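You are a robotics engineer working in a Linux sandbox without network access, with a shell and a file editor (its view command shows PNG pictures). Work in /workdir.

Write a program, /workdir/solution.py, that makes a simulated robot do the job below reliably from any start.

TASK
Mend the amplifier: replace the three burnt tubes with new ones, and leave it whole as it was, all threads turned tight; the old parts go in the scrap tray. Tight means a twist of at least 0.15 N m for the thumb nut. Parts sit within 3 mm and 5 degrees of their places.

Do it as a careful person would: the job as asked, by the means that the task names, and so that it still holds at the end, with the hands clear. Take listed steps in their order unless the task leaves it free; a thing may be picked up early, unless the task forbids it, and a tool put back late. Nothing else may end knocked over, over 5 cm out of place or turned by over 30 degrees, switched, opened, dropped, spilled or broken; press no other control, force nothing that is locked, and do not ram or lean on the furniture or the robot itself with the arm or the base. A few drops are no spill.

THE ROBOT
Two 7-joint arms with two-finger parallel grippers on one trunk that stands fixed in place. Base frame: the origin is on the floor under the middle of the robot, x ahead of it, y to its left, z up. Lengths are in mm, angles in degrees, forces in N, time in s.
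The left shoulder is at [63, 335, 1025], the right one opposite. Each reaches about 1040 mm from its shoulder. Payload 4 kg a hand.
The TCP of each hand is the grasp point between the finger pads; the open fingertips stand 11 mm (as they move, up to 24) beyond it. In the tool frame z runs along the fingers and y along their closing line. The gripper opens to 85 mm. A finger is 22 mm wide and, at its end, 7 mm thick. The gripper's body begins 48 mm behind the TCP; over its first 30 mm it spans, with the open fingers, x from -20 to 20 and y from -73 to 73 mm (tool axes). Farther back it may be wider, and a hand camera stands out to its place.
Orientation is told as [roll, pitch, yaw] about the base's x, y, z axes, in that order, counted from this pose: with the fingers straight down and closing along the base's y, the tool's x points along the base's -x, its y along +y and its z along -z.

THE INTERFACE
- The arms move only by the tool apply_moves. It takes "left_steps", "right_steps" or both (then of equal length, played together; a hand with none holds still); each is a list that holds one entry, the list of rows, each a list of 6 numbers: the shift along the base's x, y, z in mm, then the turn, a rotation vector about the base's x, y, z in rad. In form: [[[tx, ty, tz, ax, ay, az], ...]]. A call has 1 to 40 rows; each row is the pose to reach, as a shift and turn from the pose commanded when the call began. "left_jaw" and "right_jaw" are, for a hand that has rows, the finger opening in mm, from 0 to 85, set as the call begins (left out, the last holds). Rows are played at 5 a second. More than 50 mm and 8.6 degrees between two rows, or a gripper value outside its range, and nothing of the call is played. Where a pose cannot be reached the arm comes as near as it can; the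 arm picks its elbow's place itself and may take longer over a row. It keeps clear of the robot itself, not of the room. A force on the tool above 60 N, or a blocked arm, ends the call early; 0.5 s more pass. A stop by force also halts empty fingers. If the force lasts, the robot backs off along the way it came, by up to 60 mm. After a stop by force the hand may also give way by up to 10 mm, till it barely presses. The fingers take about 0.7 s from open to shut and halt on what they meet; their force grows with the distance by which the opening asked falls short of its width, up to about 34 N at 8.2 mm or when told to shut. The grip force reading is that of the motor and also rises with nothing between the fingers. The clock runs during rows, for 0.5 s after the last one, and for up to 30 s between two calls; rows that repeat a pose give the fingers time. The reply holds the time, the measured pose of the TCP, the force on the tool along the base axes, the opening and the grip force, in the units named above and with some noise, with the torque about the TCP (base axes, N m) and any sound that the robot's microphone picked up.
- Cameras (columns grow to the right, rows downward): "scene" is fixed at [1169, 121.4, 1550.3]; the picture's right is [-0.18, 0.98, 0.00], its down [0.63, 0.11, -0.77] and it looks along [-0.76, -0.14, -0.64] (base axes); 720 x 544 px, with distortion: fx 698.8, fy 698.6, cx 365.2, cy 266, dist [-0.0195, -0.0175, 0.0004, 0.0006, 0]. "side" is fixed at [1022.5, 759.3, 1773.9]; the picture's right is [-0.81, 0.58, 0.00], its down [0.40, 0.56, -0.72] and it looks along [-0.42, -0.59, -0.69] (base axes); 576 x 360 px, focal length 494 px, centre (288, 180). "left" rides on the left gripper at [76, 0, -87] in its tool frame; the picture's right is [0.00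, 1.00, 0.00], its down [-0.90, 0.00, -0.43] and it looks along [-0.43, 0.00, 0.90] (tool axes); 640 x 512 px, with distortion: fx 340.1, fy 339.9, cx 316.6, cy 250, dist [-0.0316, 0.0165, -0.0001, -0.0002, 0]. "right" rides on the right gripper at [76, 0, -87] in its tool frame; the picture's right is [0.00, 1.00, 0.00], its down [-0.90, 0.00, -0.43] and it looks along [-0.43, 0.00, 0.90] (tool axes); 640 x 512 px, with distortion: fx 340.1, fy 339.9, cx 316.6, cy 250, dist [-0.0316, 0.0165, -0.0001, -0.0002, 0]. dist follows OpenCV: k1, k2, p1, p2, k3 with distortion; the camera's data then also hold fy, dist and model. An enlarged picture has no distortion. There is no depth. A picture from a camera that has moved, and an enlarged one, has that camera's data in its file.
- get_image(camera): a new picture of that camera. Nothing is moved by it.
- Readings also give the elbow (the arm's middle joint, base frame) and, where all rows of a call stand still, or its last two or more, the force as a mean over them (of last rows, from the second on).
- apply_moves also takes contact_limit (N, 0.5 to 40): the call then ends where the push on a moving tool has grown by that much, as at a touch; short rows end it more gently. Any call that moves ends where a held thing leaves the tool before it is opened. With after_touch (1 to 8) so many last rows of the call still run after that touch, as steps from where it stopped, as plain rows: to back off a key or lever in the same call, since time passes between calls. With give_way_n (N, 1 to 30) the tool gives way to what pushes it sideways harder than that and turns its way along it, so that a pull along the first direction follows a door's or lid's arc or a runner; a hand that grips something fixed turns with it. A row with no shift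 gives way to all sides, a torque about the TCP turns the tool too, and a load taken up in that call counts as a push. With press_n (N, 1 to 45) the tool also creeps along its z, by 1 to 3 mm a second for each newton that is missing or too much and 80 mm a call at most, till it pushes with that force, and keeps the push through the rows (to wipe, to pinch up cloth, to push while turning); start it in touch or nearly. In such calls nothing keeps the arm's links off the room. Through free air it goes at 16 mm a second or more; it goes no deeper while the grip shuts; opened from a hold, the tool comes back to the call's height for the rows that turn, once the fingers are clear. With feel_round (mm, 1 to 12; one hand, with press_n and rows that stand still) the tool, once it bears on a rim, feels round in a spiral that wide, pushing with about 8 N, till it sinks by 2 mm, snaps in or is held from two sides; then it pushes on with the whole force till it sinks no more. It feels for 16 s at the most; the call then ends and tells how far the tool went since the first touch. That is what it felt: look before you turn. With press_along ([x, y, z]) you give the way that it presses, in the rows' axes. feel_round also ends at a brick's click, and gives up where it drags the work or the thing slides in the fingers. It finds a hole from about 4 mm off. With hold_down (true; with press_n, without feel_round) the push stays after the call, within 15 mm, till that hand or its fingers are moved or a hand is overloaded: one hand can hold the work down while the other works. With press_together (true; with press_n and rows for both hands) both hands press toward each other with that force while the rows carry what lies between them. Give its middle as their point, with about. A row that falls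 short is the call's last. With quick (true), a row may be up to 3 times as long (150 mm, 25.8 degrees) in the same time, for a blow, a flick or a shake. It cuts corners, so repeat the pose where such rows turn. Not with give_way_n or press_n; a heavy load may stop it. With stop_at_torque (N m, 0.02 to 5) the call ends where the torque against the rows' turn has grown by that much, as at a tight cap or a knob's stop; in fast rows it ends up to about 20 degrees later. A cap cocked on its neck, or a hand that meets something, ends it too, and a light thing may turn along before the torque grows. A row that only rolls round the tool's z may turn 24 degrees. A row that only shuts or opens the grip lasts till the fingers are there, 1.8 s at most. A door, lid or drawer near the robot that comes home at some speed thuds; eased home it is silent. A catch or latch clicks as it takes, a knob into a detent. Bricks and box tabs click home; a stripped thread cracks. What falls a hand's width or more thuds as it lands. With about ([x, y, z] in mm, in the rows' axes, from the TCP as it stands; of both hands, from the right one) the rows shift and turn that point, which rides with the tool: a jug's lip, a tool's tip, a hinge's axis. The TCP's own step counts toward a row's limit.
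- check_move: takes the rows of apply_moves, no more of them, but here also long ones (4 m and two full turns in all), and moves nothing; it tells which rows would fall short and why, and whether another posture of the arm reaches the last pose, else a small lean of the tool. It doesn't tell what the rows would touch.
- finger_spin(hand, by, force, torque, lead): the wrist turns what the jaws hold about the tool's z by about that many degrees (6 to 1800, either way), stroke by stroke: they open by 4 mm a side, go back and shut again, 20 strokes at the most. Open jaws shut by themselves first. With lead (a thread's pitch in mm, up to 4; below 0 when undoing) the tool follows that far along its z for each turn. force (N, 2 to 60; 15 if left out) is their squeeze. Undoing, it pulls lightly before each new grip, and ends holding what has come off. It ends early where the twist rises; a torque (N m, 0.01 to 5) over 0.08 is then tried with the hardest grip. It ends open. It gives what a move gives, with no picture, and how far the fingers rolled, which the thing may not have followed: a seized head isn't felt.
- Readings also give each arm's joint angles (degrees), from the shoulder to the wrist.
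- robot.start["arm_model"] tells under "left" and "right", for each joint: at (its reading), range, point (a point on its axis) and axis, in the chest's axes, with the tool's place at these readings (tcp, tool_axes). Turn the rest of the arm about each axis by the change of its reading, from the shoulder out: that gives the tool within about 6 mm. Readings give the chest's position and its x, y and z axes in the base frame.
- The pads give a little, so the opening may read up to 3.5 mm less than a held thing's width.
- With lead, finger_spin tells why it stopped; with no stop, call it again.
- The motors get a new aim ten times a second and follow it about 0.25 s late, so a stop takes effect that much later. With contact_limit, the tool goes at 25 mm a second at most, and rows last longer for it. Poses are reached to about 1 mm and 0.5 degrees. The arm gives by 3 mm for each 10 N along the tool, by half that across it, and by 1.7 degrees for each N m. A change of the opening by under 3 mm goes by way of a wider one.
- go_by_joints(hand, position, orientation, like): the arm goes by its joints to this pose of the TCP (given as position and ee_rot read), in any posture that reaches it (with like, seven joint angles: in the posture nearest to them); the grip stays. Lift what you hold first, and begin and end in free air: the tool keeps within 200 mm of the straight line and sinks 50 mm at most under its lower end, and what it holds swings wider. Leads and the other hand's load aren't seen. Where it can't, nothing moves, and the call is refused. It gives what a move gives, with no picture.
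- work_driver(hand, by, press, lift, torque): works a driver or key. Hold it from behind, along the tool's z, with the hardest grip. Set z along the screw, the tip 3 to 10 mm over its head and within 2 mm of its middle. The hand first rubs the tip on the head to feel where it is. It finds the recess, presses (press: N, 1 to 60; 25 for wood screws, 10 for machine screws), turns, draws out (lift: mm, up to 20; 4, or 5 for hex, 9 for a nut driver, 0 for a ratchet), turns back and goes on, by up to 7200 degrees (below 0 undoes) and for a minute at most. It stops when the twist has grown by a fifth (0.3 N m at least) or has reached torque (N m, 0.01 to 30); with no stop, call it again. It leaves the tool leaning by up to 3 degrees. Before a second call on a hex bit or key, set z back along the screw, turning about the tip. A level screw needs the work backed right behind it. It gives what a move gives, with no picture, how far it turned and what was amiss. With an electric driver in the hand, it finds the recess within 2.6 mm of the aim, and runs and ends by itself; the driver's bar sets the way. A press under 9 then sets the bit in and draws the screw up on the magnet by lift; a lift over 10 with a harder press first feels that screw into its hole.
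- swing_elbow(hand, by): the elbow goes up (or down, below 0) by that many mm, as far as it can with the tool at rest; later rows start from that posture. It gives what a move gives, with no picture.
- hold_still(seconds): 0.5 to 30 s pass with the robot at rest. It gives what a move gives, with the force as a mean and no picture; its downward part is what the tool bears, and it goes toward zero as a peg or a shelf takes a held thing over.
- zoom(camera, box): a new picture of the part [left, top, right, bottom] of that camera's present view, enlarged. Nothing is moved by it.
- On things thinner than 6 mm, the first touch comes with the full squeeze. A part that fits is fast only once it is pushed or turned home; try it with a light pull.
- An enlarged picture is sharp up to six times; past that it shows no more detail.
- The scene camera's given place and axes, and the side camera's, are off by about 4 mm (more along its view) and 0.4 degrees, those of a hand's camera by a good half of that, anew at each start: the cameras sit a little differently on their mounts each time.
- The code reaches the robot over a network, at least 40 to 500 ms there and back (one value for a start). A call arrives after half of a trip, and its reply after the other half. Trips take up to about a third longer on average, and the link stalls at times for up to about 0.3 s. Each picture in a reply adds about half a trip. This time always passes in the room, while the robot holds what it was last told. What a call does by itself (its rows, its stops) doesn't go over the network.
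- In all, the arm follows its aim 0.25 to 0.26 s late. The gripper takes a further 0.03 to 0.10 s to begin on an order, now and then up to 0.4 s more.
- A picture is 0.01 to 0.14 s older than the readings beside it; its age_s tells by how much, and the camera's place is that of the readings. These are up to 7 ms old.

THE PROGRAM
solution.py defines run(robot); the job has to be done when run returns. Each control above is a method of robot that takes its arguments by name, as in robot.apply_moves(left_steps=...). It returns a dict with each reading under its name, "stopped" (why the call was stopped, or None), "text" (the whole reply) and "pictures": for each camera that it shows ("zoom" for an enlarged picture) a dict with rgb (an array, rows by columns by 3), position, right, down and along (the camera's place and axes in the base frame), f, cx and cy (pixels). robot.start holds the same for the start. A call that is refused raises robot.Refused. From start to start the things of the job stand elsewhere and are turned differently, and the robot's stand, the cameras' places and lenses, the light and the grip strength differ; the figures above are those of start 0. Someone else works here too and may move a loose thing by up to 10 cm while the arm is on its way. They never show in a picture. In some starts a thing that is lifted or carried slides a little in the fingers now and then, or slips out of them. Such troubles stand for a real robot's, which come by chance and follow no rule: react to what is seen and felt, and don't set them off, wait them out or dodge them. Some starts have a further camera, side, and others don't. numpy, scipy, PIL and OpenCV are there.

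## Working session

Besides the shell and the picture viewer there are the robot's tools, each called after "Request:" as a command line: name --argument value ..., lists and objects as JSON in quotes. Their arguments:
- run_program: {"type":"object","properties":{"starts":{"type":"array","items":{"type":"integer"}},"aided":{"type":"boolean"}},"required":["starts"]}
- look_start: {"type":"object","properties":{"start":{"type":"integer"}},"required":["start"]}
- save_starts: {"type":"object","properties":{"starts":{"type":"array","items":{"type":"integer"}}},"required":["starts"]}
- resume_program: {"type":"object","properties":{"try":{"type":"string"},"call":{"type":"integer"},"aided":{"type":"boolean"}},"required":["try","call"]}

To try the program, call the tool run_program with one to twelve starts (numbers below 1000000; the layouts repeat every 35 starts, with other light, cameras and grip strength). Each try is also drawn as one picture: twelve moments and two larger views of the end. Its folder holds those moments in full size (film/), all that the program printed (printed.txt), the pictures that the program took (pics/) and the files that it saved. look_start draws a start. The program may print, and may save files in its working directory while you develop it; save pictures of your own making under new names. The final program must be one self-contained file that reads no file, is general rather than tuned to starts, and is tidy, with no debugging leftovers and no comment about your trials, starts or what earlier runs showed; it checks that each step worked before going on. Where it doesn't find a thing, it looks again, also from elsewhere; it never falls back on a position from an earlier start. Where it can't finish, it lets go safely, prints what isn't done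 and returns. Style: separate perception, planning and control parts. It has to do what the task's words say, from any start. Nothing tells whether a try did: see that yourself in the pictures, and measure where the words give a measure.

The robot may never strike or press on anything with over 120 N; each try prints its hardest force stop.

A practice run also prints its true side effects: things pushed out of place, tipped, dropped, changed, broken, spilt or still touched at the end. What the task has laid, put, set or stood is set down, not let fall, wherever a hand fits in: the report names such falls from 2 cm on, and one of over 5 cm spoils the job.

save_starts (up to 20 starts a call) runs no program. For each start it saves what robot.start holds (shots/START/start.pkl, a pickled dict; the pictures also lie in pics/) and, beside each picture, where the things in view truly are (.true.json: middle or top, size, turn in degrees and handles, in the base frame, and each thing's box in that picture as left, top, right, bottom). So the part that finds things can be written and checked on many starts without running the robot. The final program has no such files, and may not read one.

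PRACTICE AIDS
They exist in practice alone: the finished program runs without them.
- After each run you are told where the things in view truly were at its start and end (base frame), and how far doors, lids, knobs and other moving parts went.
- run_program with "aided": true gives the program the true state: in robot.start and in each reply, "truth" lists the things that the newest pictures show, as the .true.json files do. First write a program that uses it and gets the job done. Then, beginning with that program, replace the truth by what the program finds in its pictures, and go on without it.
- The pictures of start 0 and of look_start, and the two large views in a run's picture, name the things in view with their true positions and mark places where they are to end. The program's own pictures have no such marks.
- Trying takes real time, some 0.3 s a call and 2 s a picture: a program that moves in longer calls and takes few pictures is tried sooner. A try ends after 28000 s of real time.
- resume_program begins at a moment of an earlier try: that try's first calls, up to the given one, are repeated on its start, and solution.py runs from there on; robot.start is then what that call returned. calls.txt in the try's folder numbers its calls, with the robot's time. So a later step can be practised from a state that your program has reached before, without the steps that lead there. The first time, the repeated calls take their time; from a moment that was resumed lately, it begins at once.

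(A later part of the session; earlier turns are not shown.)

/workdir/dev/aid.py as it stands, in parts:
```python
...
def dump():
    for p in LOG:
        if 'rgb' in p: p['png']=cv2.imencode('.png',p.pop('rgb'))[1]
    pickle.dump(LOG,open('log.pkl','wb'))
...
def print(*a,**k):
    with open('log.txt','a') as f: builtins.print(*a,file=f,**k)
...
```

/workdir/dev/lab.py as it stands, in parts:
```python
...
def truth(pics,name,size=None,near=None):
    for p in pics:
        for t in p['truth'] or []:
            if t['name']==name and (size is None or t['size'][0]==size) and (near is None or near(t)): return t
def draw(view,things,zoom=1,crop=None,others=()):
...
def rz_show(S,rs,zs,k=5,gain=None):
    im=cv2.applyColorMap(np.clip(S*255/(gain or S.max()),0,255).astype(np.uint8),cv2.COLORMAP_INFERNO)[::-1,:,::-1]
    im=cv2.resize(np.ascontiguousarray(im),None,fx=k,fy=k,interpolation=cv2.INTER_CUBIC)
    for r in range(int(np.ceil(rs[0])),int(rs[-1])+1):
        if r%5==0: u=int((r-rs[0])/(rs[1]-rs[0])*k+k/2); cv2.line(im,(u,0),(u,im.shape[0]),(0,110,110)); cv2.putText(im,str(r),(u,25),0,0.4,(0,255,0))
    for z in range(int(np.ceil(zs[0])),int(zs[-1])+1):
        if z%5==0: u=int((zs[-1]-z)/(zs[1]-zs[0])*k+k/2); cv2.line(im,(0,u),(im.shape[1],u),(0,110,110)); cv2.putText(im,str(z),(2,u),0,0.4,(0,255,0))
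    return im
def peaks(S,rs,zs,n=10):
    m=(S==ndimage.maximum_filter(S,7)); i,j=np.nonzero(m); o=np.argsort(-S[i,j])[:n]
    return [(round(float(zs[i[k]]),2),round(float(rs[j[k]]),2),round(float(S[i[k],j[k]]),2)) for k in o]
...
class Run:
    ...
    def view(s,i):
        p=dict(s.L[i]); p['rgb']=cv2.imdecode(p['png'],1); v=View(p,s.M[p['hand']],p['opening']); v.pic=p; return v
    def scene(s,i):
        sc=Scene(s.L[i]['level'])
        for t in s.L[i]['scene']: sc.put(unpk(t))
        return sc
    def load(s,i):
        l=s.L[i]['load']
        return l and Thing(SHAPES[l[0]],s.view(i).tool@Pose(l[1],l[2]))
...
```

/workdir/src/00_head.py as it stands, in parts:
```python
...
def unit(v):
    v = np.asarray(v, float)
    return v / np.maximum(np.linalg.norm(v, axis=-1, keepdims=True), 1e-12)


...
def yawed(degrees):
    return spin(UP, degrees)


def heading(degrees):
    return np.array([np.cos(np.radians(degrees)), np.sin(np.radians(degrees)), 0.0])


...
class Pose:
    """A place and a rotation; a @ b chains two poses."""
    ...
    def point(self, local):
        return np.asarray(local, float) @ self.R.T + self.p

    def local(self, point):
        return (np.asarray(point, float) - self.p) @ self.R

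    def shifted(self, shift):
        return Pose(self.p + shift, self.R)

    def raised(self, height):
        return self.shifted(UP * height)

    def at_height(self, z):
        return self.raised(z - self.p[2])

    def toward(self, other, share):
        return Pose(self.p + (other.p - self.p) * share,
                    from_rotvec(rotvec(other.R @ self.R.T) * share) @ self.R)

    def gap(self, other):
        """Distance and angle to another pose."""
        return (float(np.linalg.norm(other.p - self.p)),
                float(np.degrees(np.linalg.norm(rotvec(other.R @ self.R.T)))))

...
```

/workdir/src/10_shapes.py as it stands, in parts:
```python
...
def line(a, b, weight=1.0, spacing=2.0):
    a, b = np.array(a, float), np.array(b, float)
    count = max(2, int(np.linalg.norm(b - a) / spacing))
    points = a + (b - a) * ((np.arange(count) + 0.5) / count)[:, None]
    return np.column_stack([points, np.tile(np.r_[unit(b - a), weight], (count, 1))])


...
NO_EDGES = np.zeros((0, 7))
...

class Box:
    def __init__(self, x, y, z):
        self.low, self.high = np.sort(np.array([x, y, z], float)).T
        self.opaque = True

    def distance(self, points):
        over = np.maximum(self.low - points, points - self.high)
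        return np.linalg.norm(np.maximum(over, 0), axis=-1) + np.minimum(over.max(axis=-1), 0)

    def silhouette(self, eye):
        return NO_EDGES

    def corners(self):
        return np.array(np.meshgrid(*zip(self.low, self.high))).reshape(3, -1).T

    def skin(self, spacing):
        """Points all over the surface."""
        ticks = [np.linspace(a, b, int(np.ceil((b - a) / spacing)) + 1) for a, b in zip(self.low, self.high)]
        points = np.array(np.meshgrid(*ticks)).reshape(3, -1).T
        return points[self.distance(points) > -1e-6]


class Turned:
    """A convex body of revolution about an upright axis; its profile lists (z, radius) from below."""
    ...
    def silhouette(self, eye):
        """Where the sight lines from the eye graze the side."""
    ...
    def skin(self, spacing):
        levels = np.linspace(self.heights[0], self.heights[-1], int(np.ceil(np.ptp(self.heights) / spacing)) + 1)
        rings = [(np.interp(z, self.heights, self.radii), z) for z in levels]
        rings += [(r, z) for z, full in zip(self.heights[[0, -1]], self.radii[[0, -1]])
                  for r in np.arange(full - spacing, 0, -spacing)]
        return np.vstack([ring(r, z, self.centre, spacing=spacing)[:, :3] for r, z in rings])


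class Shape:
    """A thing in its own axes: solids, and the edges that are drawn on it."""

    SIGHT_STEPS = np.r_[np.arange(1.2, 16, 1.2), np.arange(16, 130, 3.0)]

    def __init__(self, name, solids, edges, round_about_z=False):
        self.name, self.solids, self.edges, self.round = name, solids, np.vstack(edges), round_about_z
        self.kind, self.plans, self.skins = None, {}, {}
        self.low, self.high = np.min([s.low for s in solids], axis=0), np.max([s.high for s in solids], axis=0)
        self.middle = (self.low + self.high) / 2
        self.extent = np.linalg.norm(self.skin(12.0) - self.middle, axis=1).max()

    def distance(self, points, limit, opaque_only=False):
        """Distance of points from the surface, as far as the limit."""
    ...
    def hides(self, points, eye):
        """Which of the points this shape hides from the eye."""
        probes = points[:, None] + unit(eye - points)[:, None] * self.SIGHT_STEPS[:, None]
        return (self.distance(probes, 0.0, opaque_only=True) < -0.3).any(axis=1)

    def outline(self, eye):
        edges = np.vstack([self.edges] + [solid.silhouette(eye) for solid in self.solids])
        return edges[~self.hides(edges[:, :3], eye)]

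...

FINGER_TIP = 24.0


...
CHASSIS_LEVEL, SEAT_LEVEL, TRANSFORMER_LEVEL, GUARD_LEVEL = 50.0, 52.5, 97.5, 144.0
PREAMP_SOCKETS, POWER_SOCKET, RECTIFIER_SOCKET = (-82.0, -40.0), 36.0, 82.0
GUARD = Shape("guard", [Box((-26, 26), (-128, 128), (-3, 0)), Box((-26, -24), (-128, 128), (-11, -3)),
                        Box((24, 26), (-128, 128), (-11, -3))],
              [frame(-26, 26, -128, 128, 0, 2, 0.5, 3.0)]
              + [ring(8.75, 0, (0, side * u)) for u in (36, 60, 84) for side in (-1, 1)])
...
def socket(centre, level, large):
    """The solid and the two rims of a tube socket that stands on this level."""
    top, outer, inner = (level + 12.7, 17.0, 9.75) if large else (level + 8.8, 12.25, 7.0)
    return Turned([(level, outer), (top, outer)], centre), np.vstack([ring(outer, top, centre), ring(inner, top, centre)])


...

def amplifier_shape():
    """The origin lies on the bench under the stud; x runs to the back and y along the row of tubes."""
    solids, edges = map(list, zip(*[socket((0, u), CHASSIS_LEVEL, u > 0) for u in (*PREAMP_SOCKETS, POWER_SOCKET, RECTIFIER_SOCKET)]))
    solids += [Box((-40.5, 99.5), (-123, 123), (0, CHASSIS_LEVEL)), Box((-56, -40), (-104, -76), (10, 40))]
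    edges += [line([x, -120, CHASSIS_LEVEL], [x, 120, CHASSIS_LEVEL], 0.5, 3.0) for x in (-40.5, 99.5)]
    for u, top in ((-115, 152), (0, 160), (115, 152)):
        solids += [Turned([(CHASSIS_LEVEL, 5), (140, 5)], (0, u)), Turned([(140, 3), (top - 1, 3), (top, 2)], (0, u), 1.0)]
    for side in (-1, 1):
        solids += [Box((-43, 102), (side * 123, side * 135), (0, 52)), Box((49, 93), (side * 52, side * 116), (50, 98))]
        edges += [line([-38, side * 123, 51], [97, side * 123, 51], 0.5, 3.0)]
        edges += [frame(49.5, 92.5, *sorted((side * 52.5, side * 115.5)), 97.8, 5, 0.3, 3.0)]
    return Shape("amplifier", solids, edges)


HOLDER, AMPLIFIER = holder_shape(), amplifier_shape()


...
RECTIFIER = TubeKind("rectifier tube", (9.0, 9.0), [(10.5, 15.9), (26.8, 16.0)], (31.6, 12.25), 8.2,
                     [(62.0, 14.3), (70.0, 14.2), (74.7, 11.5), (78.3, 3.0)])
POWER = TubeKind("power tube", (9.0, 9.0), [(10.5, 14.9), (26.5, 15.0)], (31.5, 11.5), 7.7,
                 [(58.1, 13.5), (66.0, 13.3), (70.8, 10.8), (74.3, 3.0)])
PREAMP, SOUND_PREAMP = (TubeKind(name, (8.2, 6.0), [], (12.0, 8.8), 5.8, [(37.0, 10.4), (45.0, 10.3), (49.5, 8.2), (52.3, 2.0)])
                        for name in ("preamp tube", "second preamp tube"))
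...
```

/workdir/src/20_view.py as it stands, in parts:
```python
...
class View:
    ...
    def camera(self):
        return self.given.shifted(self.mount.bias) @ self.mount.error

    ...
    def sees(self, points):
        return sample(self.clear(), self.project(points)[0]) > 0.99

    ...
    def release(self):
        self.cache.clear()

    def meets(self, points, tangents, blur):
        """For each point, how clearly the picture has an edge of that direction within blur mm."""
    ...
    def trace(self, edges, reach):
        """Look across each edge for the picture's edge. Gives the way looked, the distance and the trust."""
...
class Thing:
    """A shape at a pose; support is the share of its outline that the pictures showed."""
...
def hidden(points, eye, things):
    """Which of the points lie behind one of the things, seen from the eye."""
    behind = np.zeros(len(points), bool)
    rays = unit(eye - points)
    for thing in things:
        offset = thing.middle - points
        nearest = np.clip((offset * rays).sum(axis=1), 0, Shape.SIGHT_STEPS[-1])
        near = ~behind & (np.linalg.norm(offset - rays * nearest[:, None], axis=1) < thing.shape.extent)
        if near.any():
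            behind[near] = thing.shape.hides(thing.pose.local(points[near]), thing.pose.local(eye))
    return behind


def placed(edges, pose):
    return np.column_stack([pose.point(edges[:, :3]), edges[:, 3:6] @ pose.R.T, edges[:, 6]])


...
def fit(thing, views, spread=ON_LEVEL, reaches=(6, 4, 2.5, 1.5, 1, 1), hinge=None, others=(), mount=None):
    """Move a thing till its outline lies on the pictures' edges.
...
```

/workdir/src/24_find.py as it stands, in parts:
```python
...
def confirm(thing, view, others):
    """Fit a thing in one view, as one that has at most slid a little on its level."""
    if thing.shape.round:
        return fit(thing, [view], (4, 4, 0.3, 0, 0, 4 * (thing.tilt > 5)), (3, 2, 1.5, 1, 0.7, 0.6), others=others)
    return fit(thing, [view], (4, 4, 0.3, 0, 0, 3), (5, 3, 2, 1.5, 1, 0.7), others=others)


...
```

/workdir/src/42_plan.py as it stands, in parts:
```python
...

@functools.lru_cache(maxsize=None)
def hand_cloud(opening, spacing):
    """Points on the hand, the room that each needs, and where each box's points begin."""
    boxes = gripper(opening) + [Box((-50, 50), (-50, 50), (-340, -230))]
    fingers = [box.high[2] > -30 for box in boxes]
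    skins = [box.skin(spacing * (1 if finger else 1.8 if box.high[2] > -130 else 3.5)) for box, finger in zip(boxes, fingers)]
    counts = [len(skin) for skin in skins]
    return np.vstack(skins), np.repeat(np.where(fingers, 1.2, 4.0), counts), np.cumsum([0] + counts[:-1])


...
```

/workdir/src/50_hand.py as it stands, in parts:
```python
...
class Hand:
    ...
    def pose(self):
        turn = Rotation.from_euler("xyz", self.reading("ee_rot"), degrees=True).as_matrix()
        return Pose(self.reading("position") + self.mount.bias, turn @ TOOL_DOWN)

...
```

```bash
cd /workdir; python - <<'E'
import re
p='src/10_shapes.py'; s=open(p).read()
s=s.replace('''class Box:
    def __init__(self, x, y, z):
        self.low, self.high = np.sort(np.array([x, y, z], float)).T
        self.opaque = True

''','''def crossing(points, rays, low, high):
    """How far along each ray it enters and leaves a box. The first millimetre of a ray does not count."""
    rays = np.where(np.abs(rays) < 1e-9, 1e-9, rays)
    a, b = (low - points) / rays, (high - points) / rays
    return np.maximum(np.minimum(a, b).max(axis=1), 1.0), np.maximum(a, b).min(axis=1)


class Box:
    def __init__(self, x, y, z):
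        self.low, self.high = np.sort(np.array([x, y, z], float)).T
        self.opaque = True

    def shifted(self, shift):
        return Box(*zip(self.low + shift, self.high + shift))

    def blocks(self, points, rays):
        enter, leave = crossing(points, rays, self.low + 0.3, self.high - 0.3)
        return leave > enter

''')
s=s.replace('''    def distance(self, points):
        z = points[..., 2]
''','''    def shifted(self, shift):
        return Turned(np.column_stack([self.heights + shift[2], self.radii]), self.centre + shift[:2], self.weight, self.opaque)

    def blocks(self, points, rays):
        enter, leave = crossing(points, rays, self.low + 0.35, self.high - 0.35)
        hit = leave > enter
        if hit.any():
            along = np.linspace(enter[hit], leave[hit], 7)[..., None]
            hit[hit] = (self.distance(points[hit] + along * rays[hit]) < -0.3).any(axis=0)
        return hit

    def distance(self, points):
        z = points[..., 2]
''')
s=s.replace('''    SIGHT_STEPS = np.r_[np.arange(1.2, 16, 1.2), np.arange(16, 130, 3.0)]

''','')
s=s.replace('''        probes = points[:, None] + unit(eye - points)[:, None] * self.SIGHT_STEPS[:, None]
        return (self.distance(probes, 0.0, opaque_only=True) < -0.3).any(axis=1)
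''','''        rays = unit(eye - points)
        return np.any([solid.blocks(points, rays) for solid in self.solids if solid.opaque], axis=0)
''')
s=s.replace('''FINGER_TIP = 24.0
''','''@functools.lru_cache(maxsize=None)
def assembly(base, parts):
    """One shape made of a base and of parts on it, each given as its shape and its shift."""
    solids = [solid.shifted(np.array(shift)) for shape, shift in parts for solid in shape.solids]
    return Shape(base.name, base.solids + solids, [base.edges] + [shape.edges + np.r_[shift, np.zeros(4)] for shape, shift in parts])


FINGER_TIP = 24.0
''')
open(p,'w').write(s)
p='src/20_view.py'; s=open(p).read()
s=s.replace('''        nearest = np.clip((offset * rays).sum(axis=1), 0, Shape.SIGHT_STEPS[-1])
''','''        nearest = np.maximum((offset * rays).sum(axis=1), 0)
''')
open(p,'w').write(s)
E
cat > dev/a1.py <<'E'
exec(open('/workdir/dev/lab.py').read())
for d in ('016_start0','016_start1','016_start19','016_start34'):
    r=Run(d); from collections import Counter
    print(d,len(r.L),Counter(p['tag'] for p in r.L).most_common(12))
    print([ (t['name'],list(t.keys())) for t in r.L[3]['truth'] if 'ampl' in t['name']])
E
python dev/a1.py
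```

```text
016_start0 75 [('leads_to/search/around', 33), ('run/attempt/survey', 18), ('make_sure/search/around', 12), ('survey/spot_guard/circle', 4), ('attempt/survey/circle', 4), ('survey/spot_guard/overlook', 2), ('straddle_nut/approach/recheck', 1), ('set_down/carry/recheck', 1)]
[('headphone amplifier', ['name', 'centre', 'size', 'yaw', 'tilt', 'foot_top_z'])]
016_start1 94 [('leads_to/search/around', 48), ('run/attempt/survey', 18), ('make_sure/search/around', 15), ('survey/spot_guard/circle', 4), ('attempt/survey/circle', 4), ('survey/spot_guard/overlook', 2), ('straddle_nut/approach/recheck', 1), ('set_down/carry/recheck', 1), ('set_down/carry/check_load', 1)]
[('headphone amplifier', ['name', 'centre', 'size', 'yaw', 'tilt', 'foot_top_z'])]
016_start19 33 [('run/attempt/survey', 18), ('survey/spot_guard/circle', 4), ('attempt/survey/circle', 3), ('make_sure/search/around', 3), ('survey/spot_guard/overlook', 2), ('straddle_nut/approach/recheck', 1), ('set_down/carry/recheck', 1), ('set_down/carry/check_load', 1)]
[('headphone amplifier', ['name', 'centre', 'size', 'yaw', 'tilt', 'foot_top_z'])]
016_start34 132 [('make_sure/search/around', 66), ('leads_to/search/around', 30), ('run/attempt/survey', 18), ('survey/spot_guard/circle', 4), ('attempt/survey/circle', 4), ('set_down/carry/recheck', 3), ('set_down/carry/check_load', 3), ('survey/spot_guard/overlook', 2), ('straddle_nut/approach/recheck', 1), ('grasp/approach/recheck', 1)]
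[('headphone amplifier', ['name', 'centre', 'size', 'yaw', 'tilt', 'foot_top_z'])]
```

View /workdir/start0/pics/000_side.png

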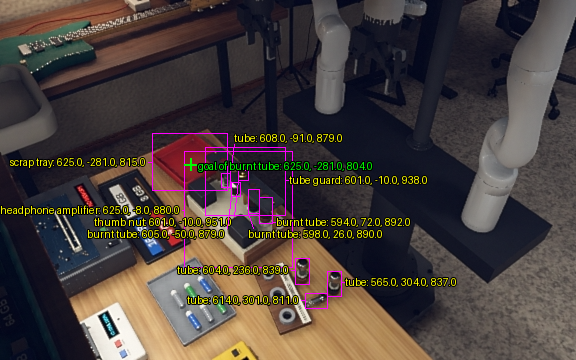

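```bash
cd /workdir; cat > dev/a2.py <<'E'
exec(open('/workdir/dev/lab.py').read())
def true_amp(r):
    a=truth(r.L,'headphone amplifier'); return Pose(np.r_[a['centre'][:2],800],yawed(a['yaw']+90))@Pose([-23.5,0,0])
items=[]
for d in ('016_start0','016_start1','016_start19','016_start34'):
    r=Run(d); A=true_amp(r)
    for i,p in enumerate(r.L):
        if not any(w in p['tag'] for w in ('circle','around','recheck')): continue
        v=r.view(i); sc=r.scene(i)
        if v.sees(A.point(AMPLIFIER.skin(12.))).mean()<0.25: continue
        if np.linalg.norm(v.camera.p-A.point([23,0,80]))>400: continue
        on=d!='016_start34' or i<34
        parts=tuple((sh,(0,u,SEAT_LEVEL)) for sh,u in ((SOUND_PREAMP.new,-82),(PREAMP.burnt,-40),(POWER.burnt,36),(RECTIFIER.burnt,82)))+(((GUARD,(0,0,144)),) if on else ())
        oth=[] if on else [Thing(GUARD,A@Pose([71.3,-20,104]))]
        if r.load(i): oth.append(r.load(i))
        W=fit(Thing(assembly(AMPLIFIER,parts),A),[v],(1,1,1,0,0,0.2),(2,1.5,1,1),others=oth)
        items.append((d,i,v,W,oth,on))
        v.release()
print(len(items)); print(np.array([it[3].support for it in items]))
# candidate edges: maps of mean trust for lines along u (over v,z) and along v (over u,z)
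def linemap(kind,As,Zs,span):
    S=np.zeros((len(Zs),len(As))); N=S+1e-6
    for d,i,v,W,oth,on in items[::2]:
        a,z,t=np.meshgrid(As,Zs,span)
        if kind=='u': P=np.stack([a,t,z],-1); tan=[0,1,0]
        elif kind=='v': P=np.stack([t,a,z],-1); tan=[1,0,0]
        P=W.pose.point(P); T=np.zeros_like(P)+W.pose.R@tan
        q=v.meets(P,T,0.5); m=v.sees(P)
        S+=(q*m).sum(-1); N+=m.sum(-1); v.release()
    return S/N
ims=[]
As=np.arange(-50,110,0.5); Zs=np.arange(35,105,0.5)
S=linemap('u',As,Zs,np.r_[np.linspace(-108,-60,8),np.linspace(60,108,8)]); ims.append(rz_show(S,As,Zs,3)); print('u',peaks(S,As,Zs,10))
As=np.r_[np.arange(-145,-45,0.5)]
S=linemap('v',As,Zs,np.linspace(55,88,10)); ims.append(rz_show(S,As,Zs,3)); print('v-',peaks(S,As,Zs,8))
S=linemap('v',-As[::-1],Zs,np.linspace(55,88,10)); ims.append(rz_show(S,-As[::-1],Zs,3)); print('v+',peaks(S,-As[::-1],Zs,8))
S=linemap('v',As,Zs,np.linspace(-35,40,12)); print('v- front',peaks(S,As,Zs,5))
S=linemap('v',-As[::-1],Zs,np.linspace(-35,40,12)); print('v+ front',peaks(S,-As[::-1],Zs,5))
top=ims[0]; bot=np.hstack(ims[1:]); w=max(top.shape[1],bot.shape[1])
pad=lambda im: np.pad(im,((0,0),(0,w-im.shape[1]),(0,0)))
cv2.imwrite('/workdir/m.png',np.vstack([pad(top),pad(bot)])[...,::-1])
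pickle.dump([(d,i,pk,on) for d,i,v,W,oth,on in items for pk in [(W.pose.p,W.pose.R)]],open('/workdir/dev/amp_items.pkl','wb'))
E
time python dev/a2.py
```

```text
175
[0.6  0.51 0.57 0.51 0.61 0.51 0.53 0.49 0.29 0.5  0.56 0.51 0.66 0.6  0.52 0.51 0.57 0.51 0.55 0.57 0.49 0.51 0.57 0.51 0.46 0.61 0.54 0.44 0.48 0.55 0.34 0.21 0.61
 0.56 0.47 0.6  0.48 0.58 0.44 0.48 0.42 0.18 0.63 0.57 0.44 0.44 0.47 0.44 0.43 0.48 0.63 0.63 0.58 0.43 0.46 0.6  0.49 0.6  0.46 0.44 0.62 0.58 0.56 0.42 0.4  0.48
 0.4  0.43 0.49 0.57 0.63 0.59 0.44 0.39 0.56 0.31 0.4  0.59 0.46 0.59 0.29 0.33 0.62 0.45 0.55 0.54 0.49 0.5  0.55 0.2  0.45 0.47 0.58 0.43 0.59 0.46 0.43 0.46 0.22
 0.23 0.52 0.57 0.4  0.43 0.46 0.43 0.42 0.46 0.17 0.41 0.45 0.46 0.46 0.24 0.04 0.28 0.05 0.22 0.39 0.42 0.5  0.41 0.47 0.29 0.35 0.44 0.52 0.4  0.42 0.47 0.44 0.56
 0.49 0.48 0.39 0.48 0.04 0.06 0.4  0.44 0.4  0.43 0.4  0.42 0.47 0.41 0.41 0.45 0.12 0.4  0.43 0.39 0.44 0.48 0.42 0.4  0.47 0.14 0.41 0.42 0.4  0.41 0.4  0.45 0.41
 0.42 0.48 0.42 0.41 0.47 0.13 0.4  0.43 0.43 0.43]
u [(50.5, -40.5, 0.54), (96.5, 94.0, 0.47), (89.0, 97.5, 0.36), (104.0, 91.5, 0.35), (98.0, 51.5, 0.33), (101.0, 51.0, 0.31), (56.0, 95.0, 0.31), (40.0, -42.0, 0.3), (92.5, 49.0, 0.3), (95.0, 105.5, 0.26)]
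v- [(97.5, -115.0, 0.39), (95.5, -53.0, 0.38), (95.0, -117.5, 0.37), (53.0, -53.0, 0.31), (51.0, -134.5, 0.26), (81.5, -130.5, 0.2), (52.0, -123.0, 0.2), (65.5, -133.0, 0.2)]
v+ [(95.5, 117.5, 0.52), (96.5, 53.0, 0.4), (53.0, 53.0, 0.34), (51.5, 135.0, 0.26), (81.5, 124.5, 0.25), (73.0, 127.5, 0.21), (104.0, 108.5, 0.21), (63.0, 47.0, 0.19)]
v- front [(50.5, -122.5, 0.35), (51.0, -134.5, 0.27), (71.5, -127.5, 0.16), (62.0, -131.0, 0.16), (104.0, -135.0, 0.16)]
v+ front [(50.5, 123.0, 0.36), (50.0, 134.5, 0.26), (39.0, 130.0, 0.19), (35.0, 136.0, 0.15), (36.5, 140.0, 0.15)]
real	3m8.444s
user	2m52.983s
sys	0m12.092s
```

```bash
cd /workdir; cat > dev/a3.py <<'E'
exec(open('/workdir/dev/lab.py').read())
items=pickle.load(open('/workdir/dev/amp_items.pkl','rb')); R={}
G={'front':line([-40.5,-120,50.3],[-40.5,120,50.3]),'back':line([99.5,-120,50],[99.5,120,50]),
 'cheek in':np.vstack([line([-38,s*123,50.5],[97,s*123,50.5]) for s in(-1,1)]),
 'cheek out':np.vstack([line([-38,s*134.6,51],[97,s*134.6,51]) for s in(-1,1)]),
 'tr back':np.vstack([line([94,s*58,96.5],[94,s*112,96.5]) for s in(-1,1)]),
 'tr front':np.vstack([line([50,s*58,96.5],[50,s*112,96.5]) for s in(-1,1)]),
 'tr in':np.vstack([line([55,s*53,96.3],[89,s*53,96.3]) for s in(-1,1)]),
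 'tr out':np.vstack([line([55,s*117,96.3],[89,s*117,96.3]) for s in(-1,1)]),
 'tr foot in':np.vstack([line([55,s*52.6,53],[89,s*52.6,53]) for s in(-1,1)]),
 'tr foot front':np.vstack([line([49,s*58,53],[49,s*112,53]) for s in(-1,1)]),
 'rims':np.vstack([socket((0,u),50,u>0)[1] for u in (-82,-40,36,82)])}
POST=[Turned([(50,5),(140,5)],(0,u),1.0) for u in(-115,0,115)]
acc={};ims=[]
for k,(d,i,(p,Rm),on) in enumerate(items):
    r=R.setdefault(d,None) or Run(d); R[d]=r
    v=r.view(i); A=Pose(p,Rm)
    parts=tuple((sh,(0,u,SEAT_LEVEL)) for sh,u in ((SOUND_PREAMP.new,-82),(PREAMP.burnt,-40),(POWER.burnt,36),(RECTIFIER.burnt,82)))+(((GUARD,(0,0,144)),) if on else ())
    oth=[] if on else [Thing(GUARD,A@Pose([71.3,-20,104]))]
    if r.load(i): oth.append(r.load(i))
    W=Thing(assembly(AMPLIFIER,parts),A)
    if k in (8,30,31,41,75,80,93,98,108,113,114,115,132): ims.append(cv2.resize(draw(v,[W],others=oth),(400,320)))
    if k%2: continue
    g=dict(G,posts=np.vstack([s.silhouette(A.local(v.camera.p)) for s in POST]))
    for n,e in g.items():
        e=placed(e,A); e=e[v.sees(e[:,:3])]; e=e[~hidden(e[:,:3],v.camera.p,oth+[W])]
        if len(e)>5: acc.setdefault(n,[]).append(v.trace(e,0.8)[2].mean())
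    v.release()
for n,a in acc.items(): print(n,len(a),np.percentile(a,[15,50,85]))
while len(ims)%4: ims.append(ims[0]*0)
cv2.imwrite('/workdir/m.png',np.vstack([np.hstack(ims[i:i+4]) for i in range(0,12,4)])[...,::-1])
E
time python dev/a3.py
```

```text
front 65 [0.71 0.81 0.9 ]
back 61 [0.25 0.51 0.73]
cheek in 74 [0.43 0.64 0.77]
cheek out 85 [0.39 0.61 0.76]
tr back 45 [0.41 0.73 0.91]
tr out 58 [0.35 0.65 0.83]
tr foot in 44 [0.47 0.67 0.93]
tr foot front 39 [0.2  0.44 0.54]
posts 58 [0.26 0.37 0.56]
tr in 4 [0.05 0.06 0.17]
rims 55 [0.32 0.39 0.51]
real	0m12.658s
user	0m11.268s
sys	0m1.557s
```

View /workdir/m.png

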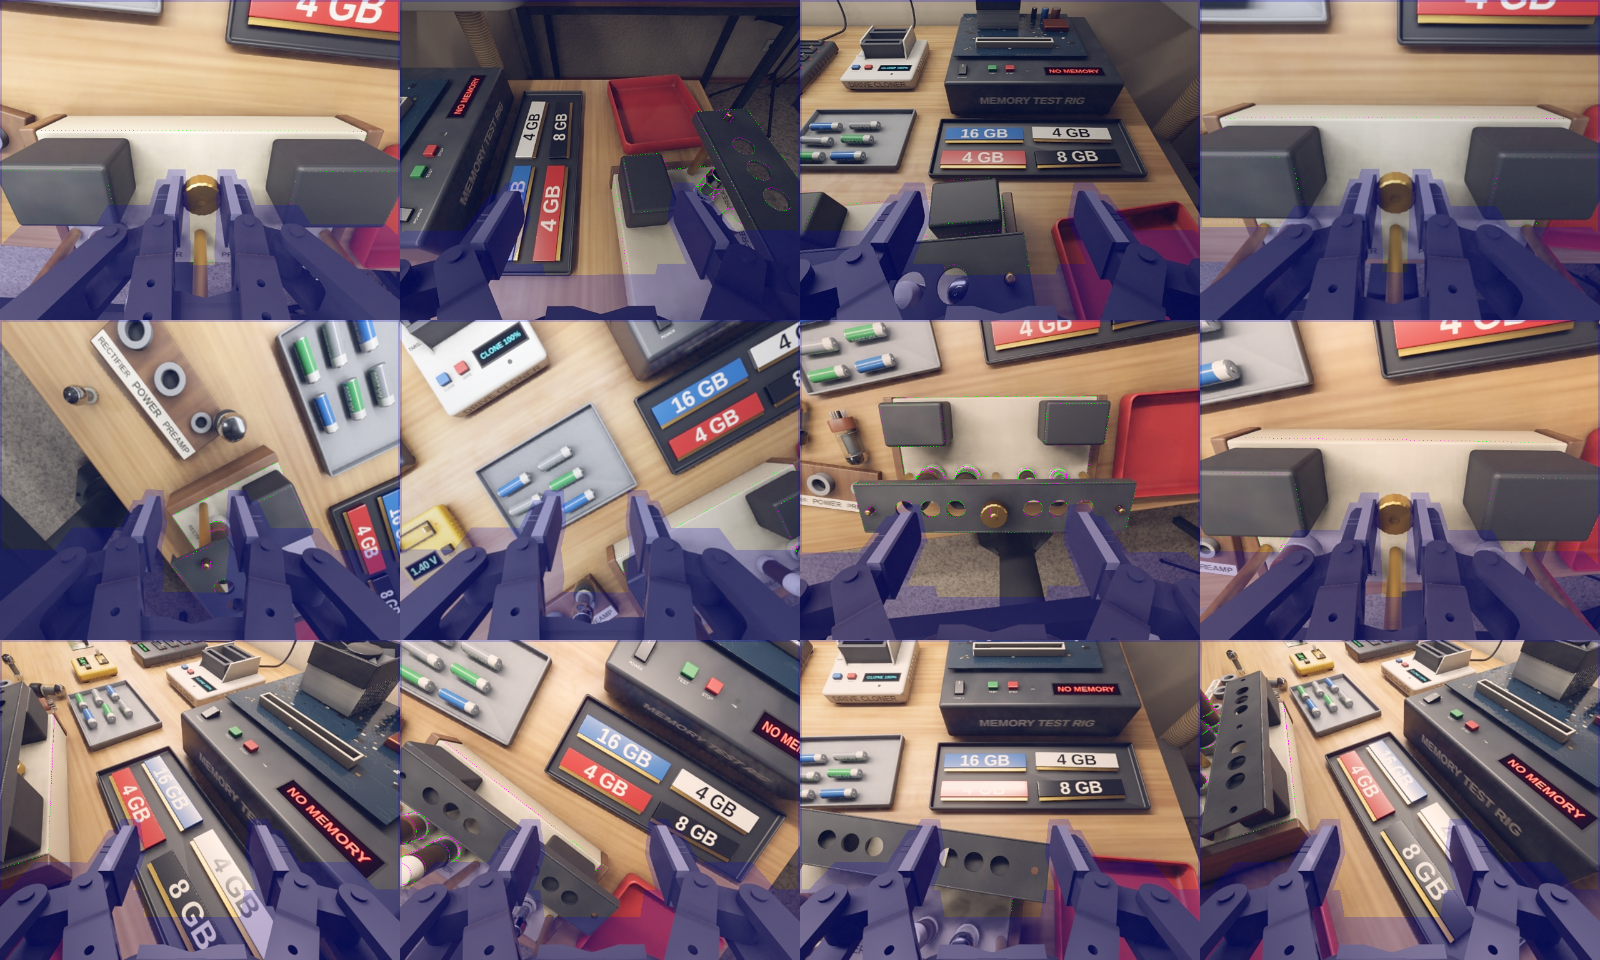

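```bash
cd /workdir; python - <<'E'
p='src/10_shapes.py'; s=open(p).read()
s=s.replace('''class Box:
    def __init__(self, x, y, z):
        self.low, self.high = np.sort(np.array([x, y, z], float)).T
        self.opaque = True

    def shifted(self, shift):
        return Box(*zip(self.low + shift, self.high + shift))

    def blocks(self, points, rays):
        enter, leave = crossing(points, rays, self.low + 0.3, self.high - 0.3)
        return leave > enter
''','''class Box:
    """A box; one with a weight shows its rounded upper and upright edges against what lies behind it."""

    def __init__(self, x, y, z, weight=0.0, rounding=0.0):
        self.low, self.high = np.sort(np.array([x, y, z], float)).T
        self.weight, self.rounding, self.opaque = weight, rounding, True

    def shifted(self, shift):
        return Box(*zip(self.low + shift, self.high + shift), self.weight, self.rounding)

    def blocks(self, points, rays):
        inset = 0.3 + 0.3 * self.rounding
        enter, leave = crossing(points, rays, self.low + inset, self.high - inset)
        return leave > enter
''')
s=s.replace('''    def silhouette(self, eye):
        return NO_EDGES

''','''    def silhouette(self, eye):
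        if not self.weight:
            return NO_EDGES
        middle, half = (self.low + self.high) / 2, (self.high - self.low) / 2 - self.rounding
        found = []
        for way in np.array([way for way in itertools.product((-1, 0, 1), (-1, 0, 1), (0, 1)) if np.abs(way).sum() == 2]):
            edge = line(*(middle + half * np.where(way == 0, end, way) for end in (-1, 1)), self.weight, 3.0)
            normals = unit(np.cross(edge[:, 3:6], eye - edge[:, :3]))
            normals *= np.sign(normals @ way)[:, None]
            edge[:, :3] += self.rounding * normals
            found.append(edge[(normals * way >= 0).all(axis=1)])
        return np.vstack(found)

''')
a=s.index('def amplifier_shape'); b=s.index('HOLDER, AMPLIFIER =')
s=s[:a]+'''def amplifier_shape():
    """The origin lies on the bench under the stud; x runs to the back and y along the row of tubes."""
    solids, edges = map(list, zip(*[socket((0, u), CHASSIS_LEVEL, u > 0) for u in (*PREAMP_SOCKETS, POWER_SOCKET, RECTIFIER_SOCKET)]))
    solids += [Box((-41, 100.5), (-123, 123), (0, CHASSIS_LEVEL), 0.7, 1.5), Box((-56, -40), (-104, -76), (10, 40))]
    edges += [line([-40.5, -120, CHASSIS_LEVEL + 0.3], [-40.5, 120, CHASSIS_LEVEL + 0.3], 0.7, 3.0)]
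    for u, top in ((-115, 152), (0, 160), (115, 152)):
        solids += [Turned([(CHASSIS_LEVEL, 5), (140, 5)], (0, u), 0.3), Turned([(140, 3), (top - 1, 3), (top, 2)], (0, u), 1.0)]
    for side in (-1, 1):
        solids += [Box((-43, 102), (side * 123, side * 135), (0, 51.5)),
                   Box((49, 95), (side * 52, side * 118), (CHASSIS_LEVEL, TRANSFORMER_LEVEL), 1.0, 3.5)]
        edges += [line([-38, side * u, 51], [97, side * u, 51], 0.6, 3.0) for u in (123, 134.6)]
        edges += [line([55, side * 52.3, 53], [89, side * 52.3, 53], 0.7, 3.0)]
    return Shape("amplifier", solids, edges)


'''+s[b:]
open(p,'w').write(s)
E
cat > dev/a4.py <<'E'
exec(open('/workdir/dev/lab.py').read())
items=pickle.load(open('/workdir/dev/amp_items.pkl','rb')); R={}; ims=[]; S=[];F=[];acc={}
rng=np.random.default_rng(0)
for k,(d,i,(p,Rm),on) in enumerate(items):
    low=k in (8,30,31,41,75,80,93,98,108,113,114,115)
    if k%3 and not low: continue
    r=R.setdefault(d,None) or Run(d); R[d]=r
    v=r.view(i); A=Pose(p,Rm)
    parts=tuple((sh,(0,u,SEAT_LEVEL)) for sh,u in ((SOUND_PREAMP.new,-82),(PREAMP.burnt,-40),(POWER.burnt,36),(RECTIFIER.burnt,82)))+(((GUARD,(0,0,144)),) if on else ())
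    oth=[] if on else [Thing(GUARD,A@Pose([71.3,-20,104]))]
    if r.load(i): oth.append(r.load(i))
    W0=Thing(assembly(AMPLIFIER,parts),A)
    W=confirm(W0,v,oth)
    f=confirm(Thing(W0.shape,A.shifted(heading(rng.uniform(0,360))*rng.uniform(20,80))),v,oth)
    (S if not low else F).append((W.support,f.support,*A.gap(W.pose),W.outline(v,oth)[:,6].sum()))
    if low: ims.append(cv2.resize(draw(v,[W],others=oth),(400,320)))
    for j,so in enumerate(AMPLIFIER.solids):
        if isinstance(so,Box) and so.weight:
            e=placed(so.silhouette(W.pose.local(v.camera.p)),W.pose); e=e[v.sees(e[:,:3])]; e=e[~hidden(e[:,:3],v.camera.p,oth+[W])]
            if len(e)>5: acc.setdefault(j,[]).append(v.trace(e,0.8)[2].mean())
    v.release()
print(np.percentile(S,[0,5,25,50,75,95,100],axis=0)); print(np.array(F))
for n,a in acc.items(): print(n,len(a),np.percentile(a,[15,50,85]))
cv2.imwrite('/workdir/m.png',np.vstack([np.hstack(ims[i:i+4]) for i in range(0,12,4)])[...,::-1])
E
time python dev/a4.py
```

```text
[[   0.38    0.01    0.02    0.    101.5 ]
 [   0.44    0.03    0.05    0.03  210.74]
 [   0.46    0.05    0.11    0.1   493.21]
 [   0.5     0.07    0.21    0.22  619.98]
 [   0.53    0.09    0.39    0.28  819.63]
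 [   0.62    0.17    0.82    0.42 1012.71]
 [   0.63    0.19    1.85    0.47 1014.34]]
[[  0.37   0.02   0.16   0.01 117.63]
 [  0.38   0.04   0.28   0.05 393.61]
 [  0.45   0.07   2.21   0.04 150.5 ]
 [  0.4    0.05   1.75   0.31 148.37]
 [  0.54   0.07   0.79   0.22 200.7 ]
 [  0.46   0.02   0.27   0.35  99.4 ]
 [  0.46   0.06   0.07   0.31 854.88]
 [  0.4    0.03   0.19   0.45 176.93]
 [  0.4    0.     1.05   0.23  53.  ]
 [  0.46   0.07   1.55   0.19 320.53]
 [  0.18   0.07   0.35   0.02  16.1 ]
 [  0.4    0.07   0.94   0.08 217.19]]
4 66 [0.34 0.58 0.7 ]
13 45 [0.43 0.6  0.72]
15 53 [0.4  0.57 0.83]
real	0m39.199s
user	0m34.829s
sys	0m2.422s
```

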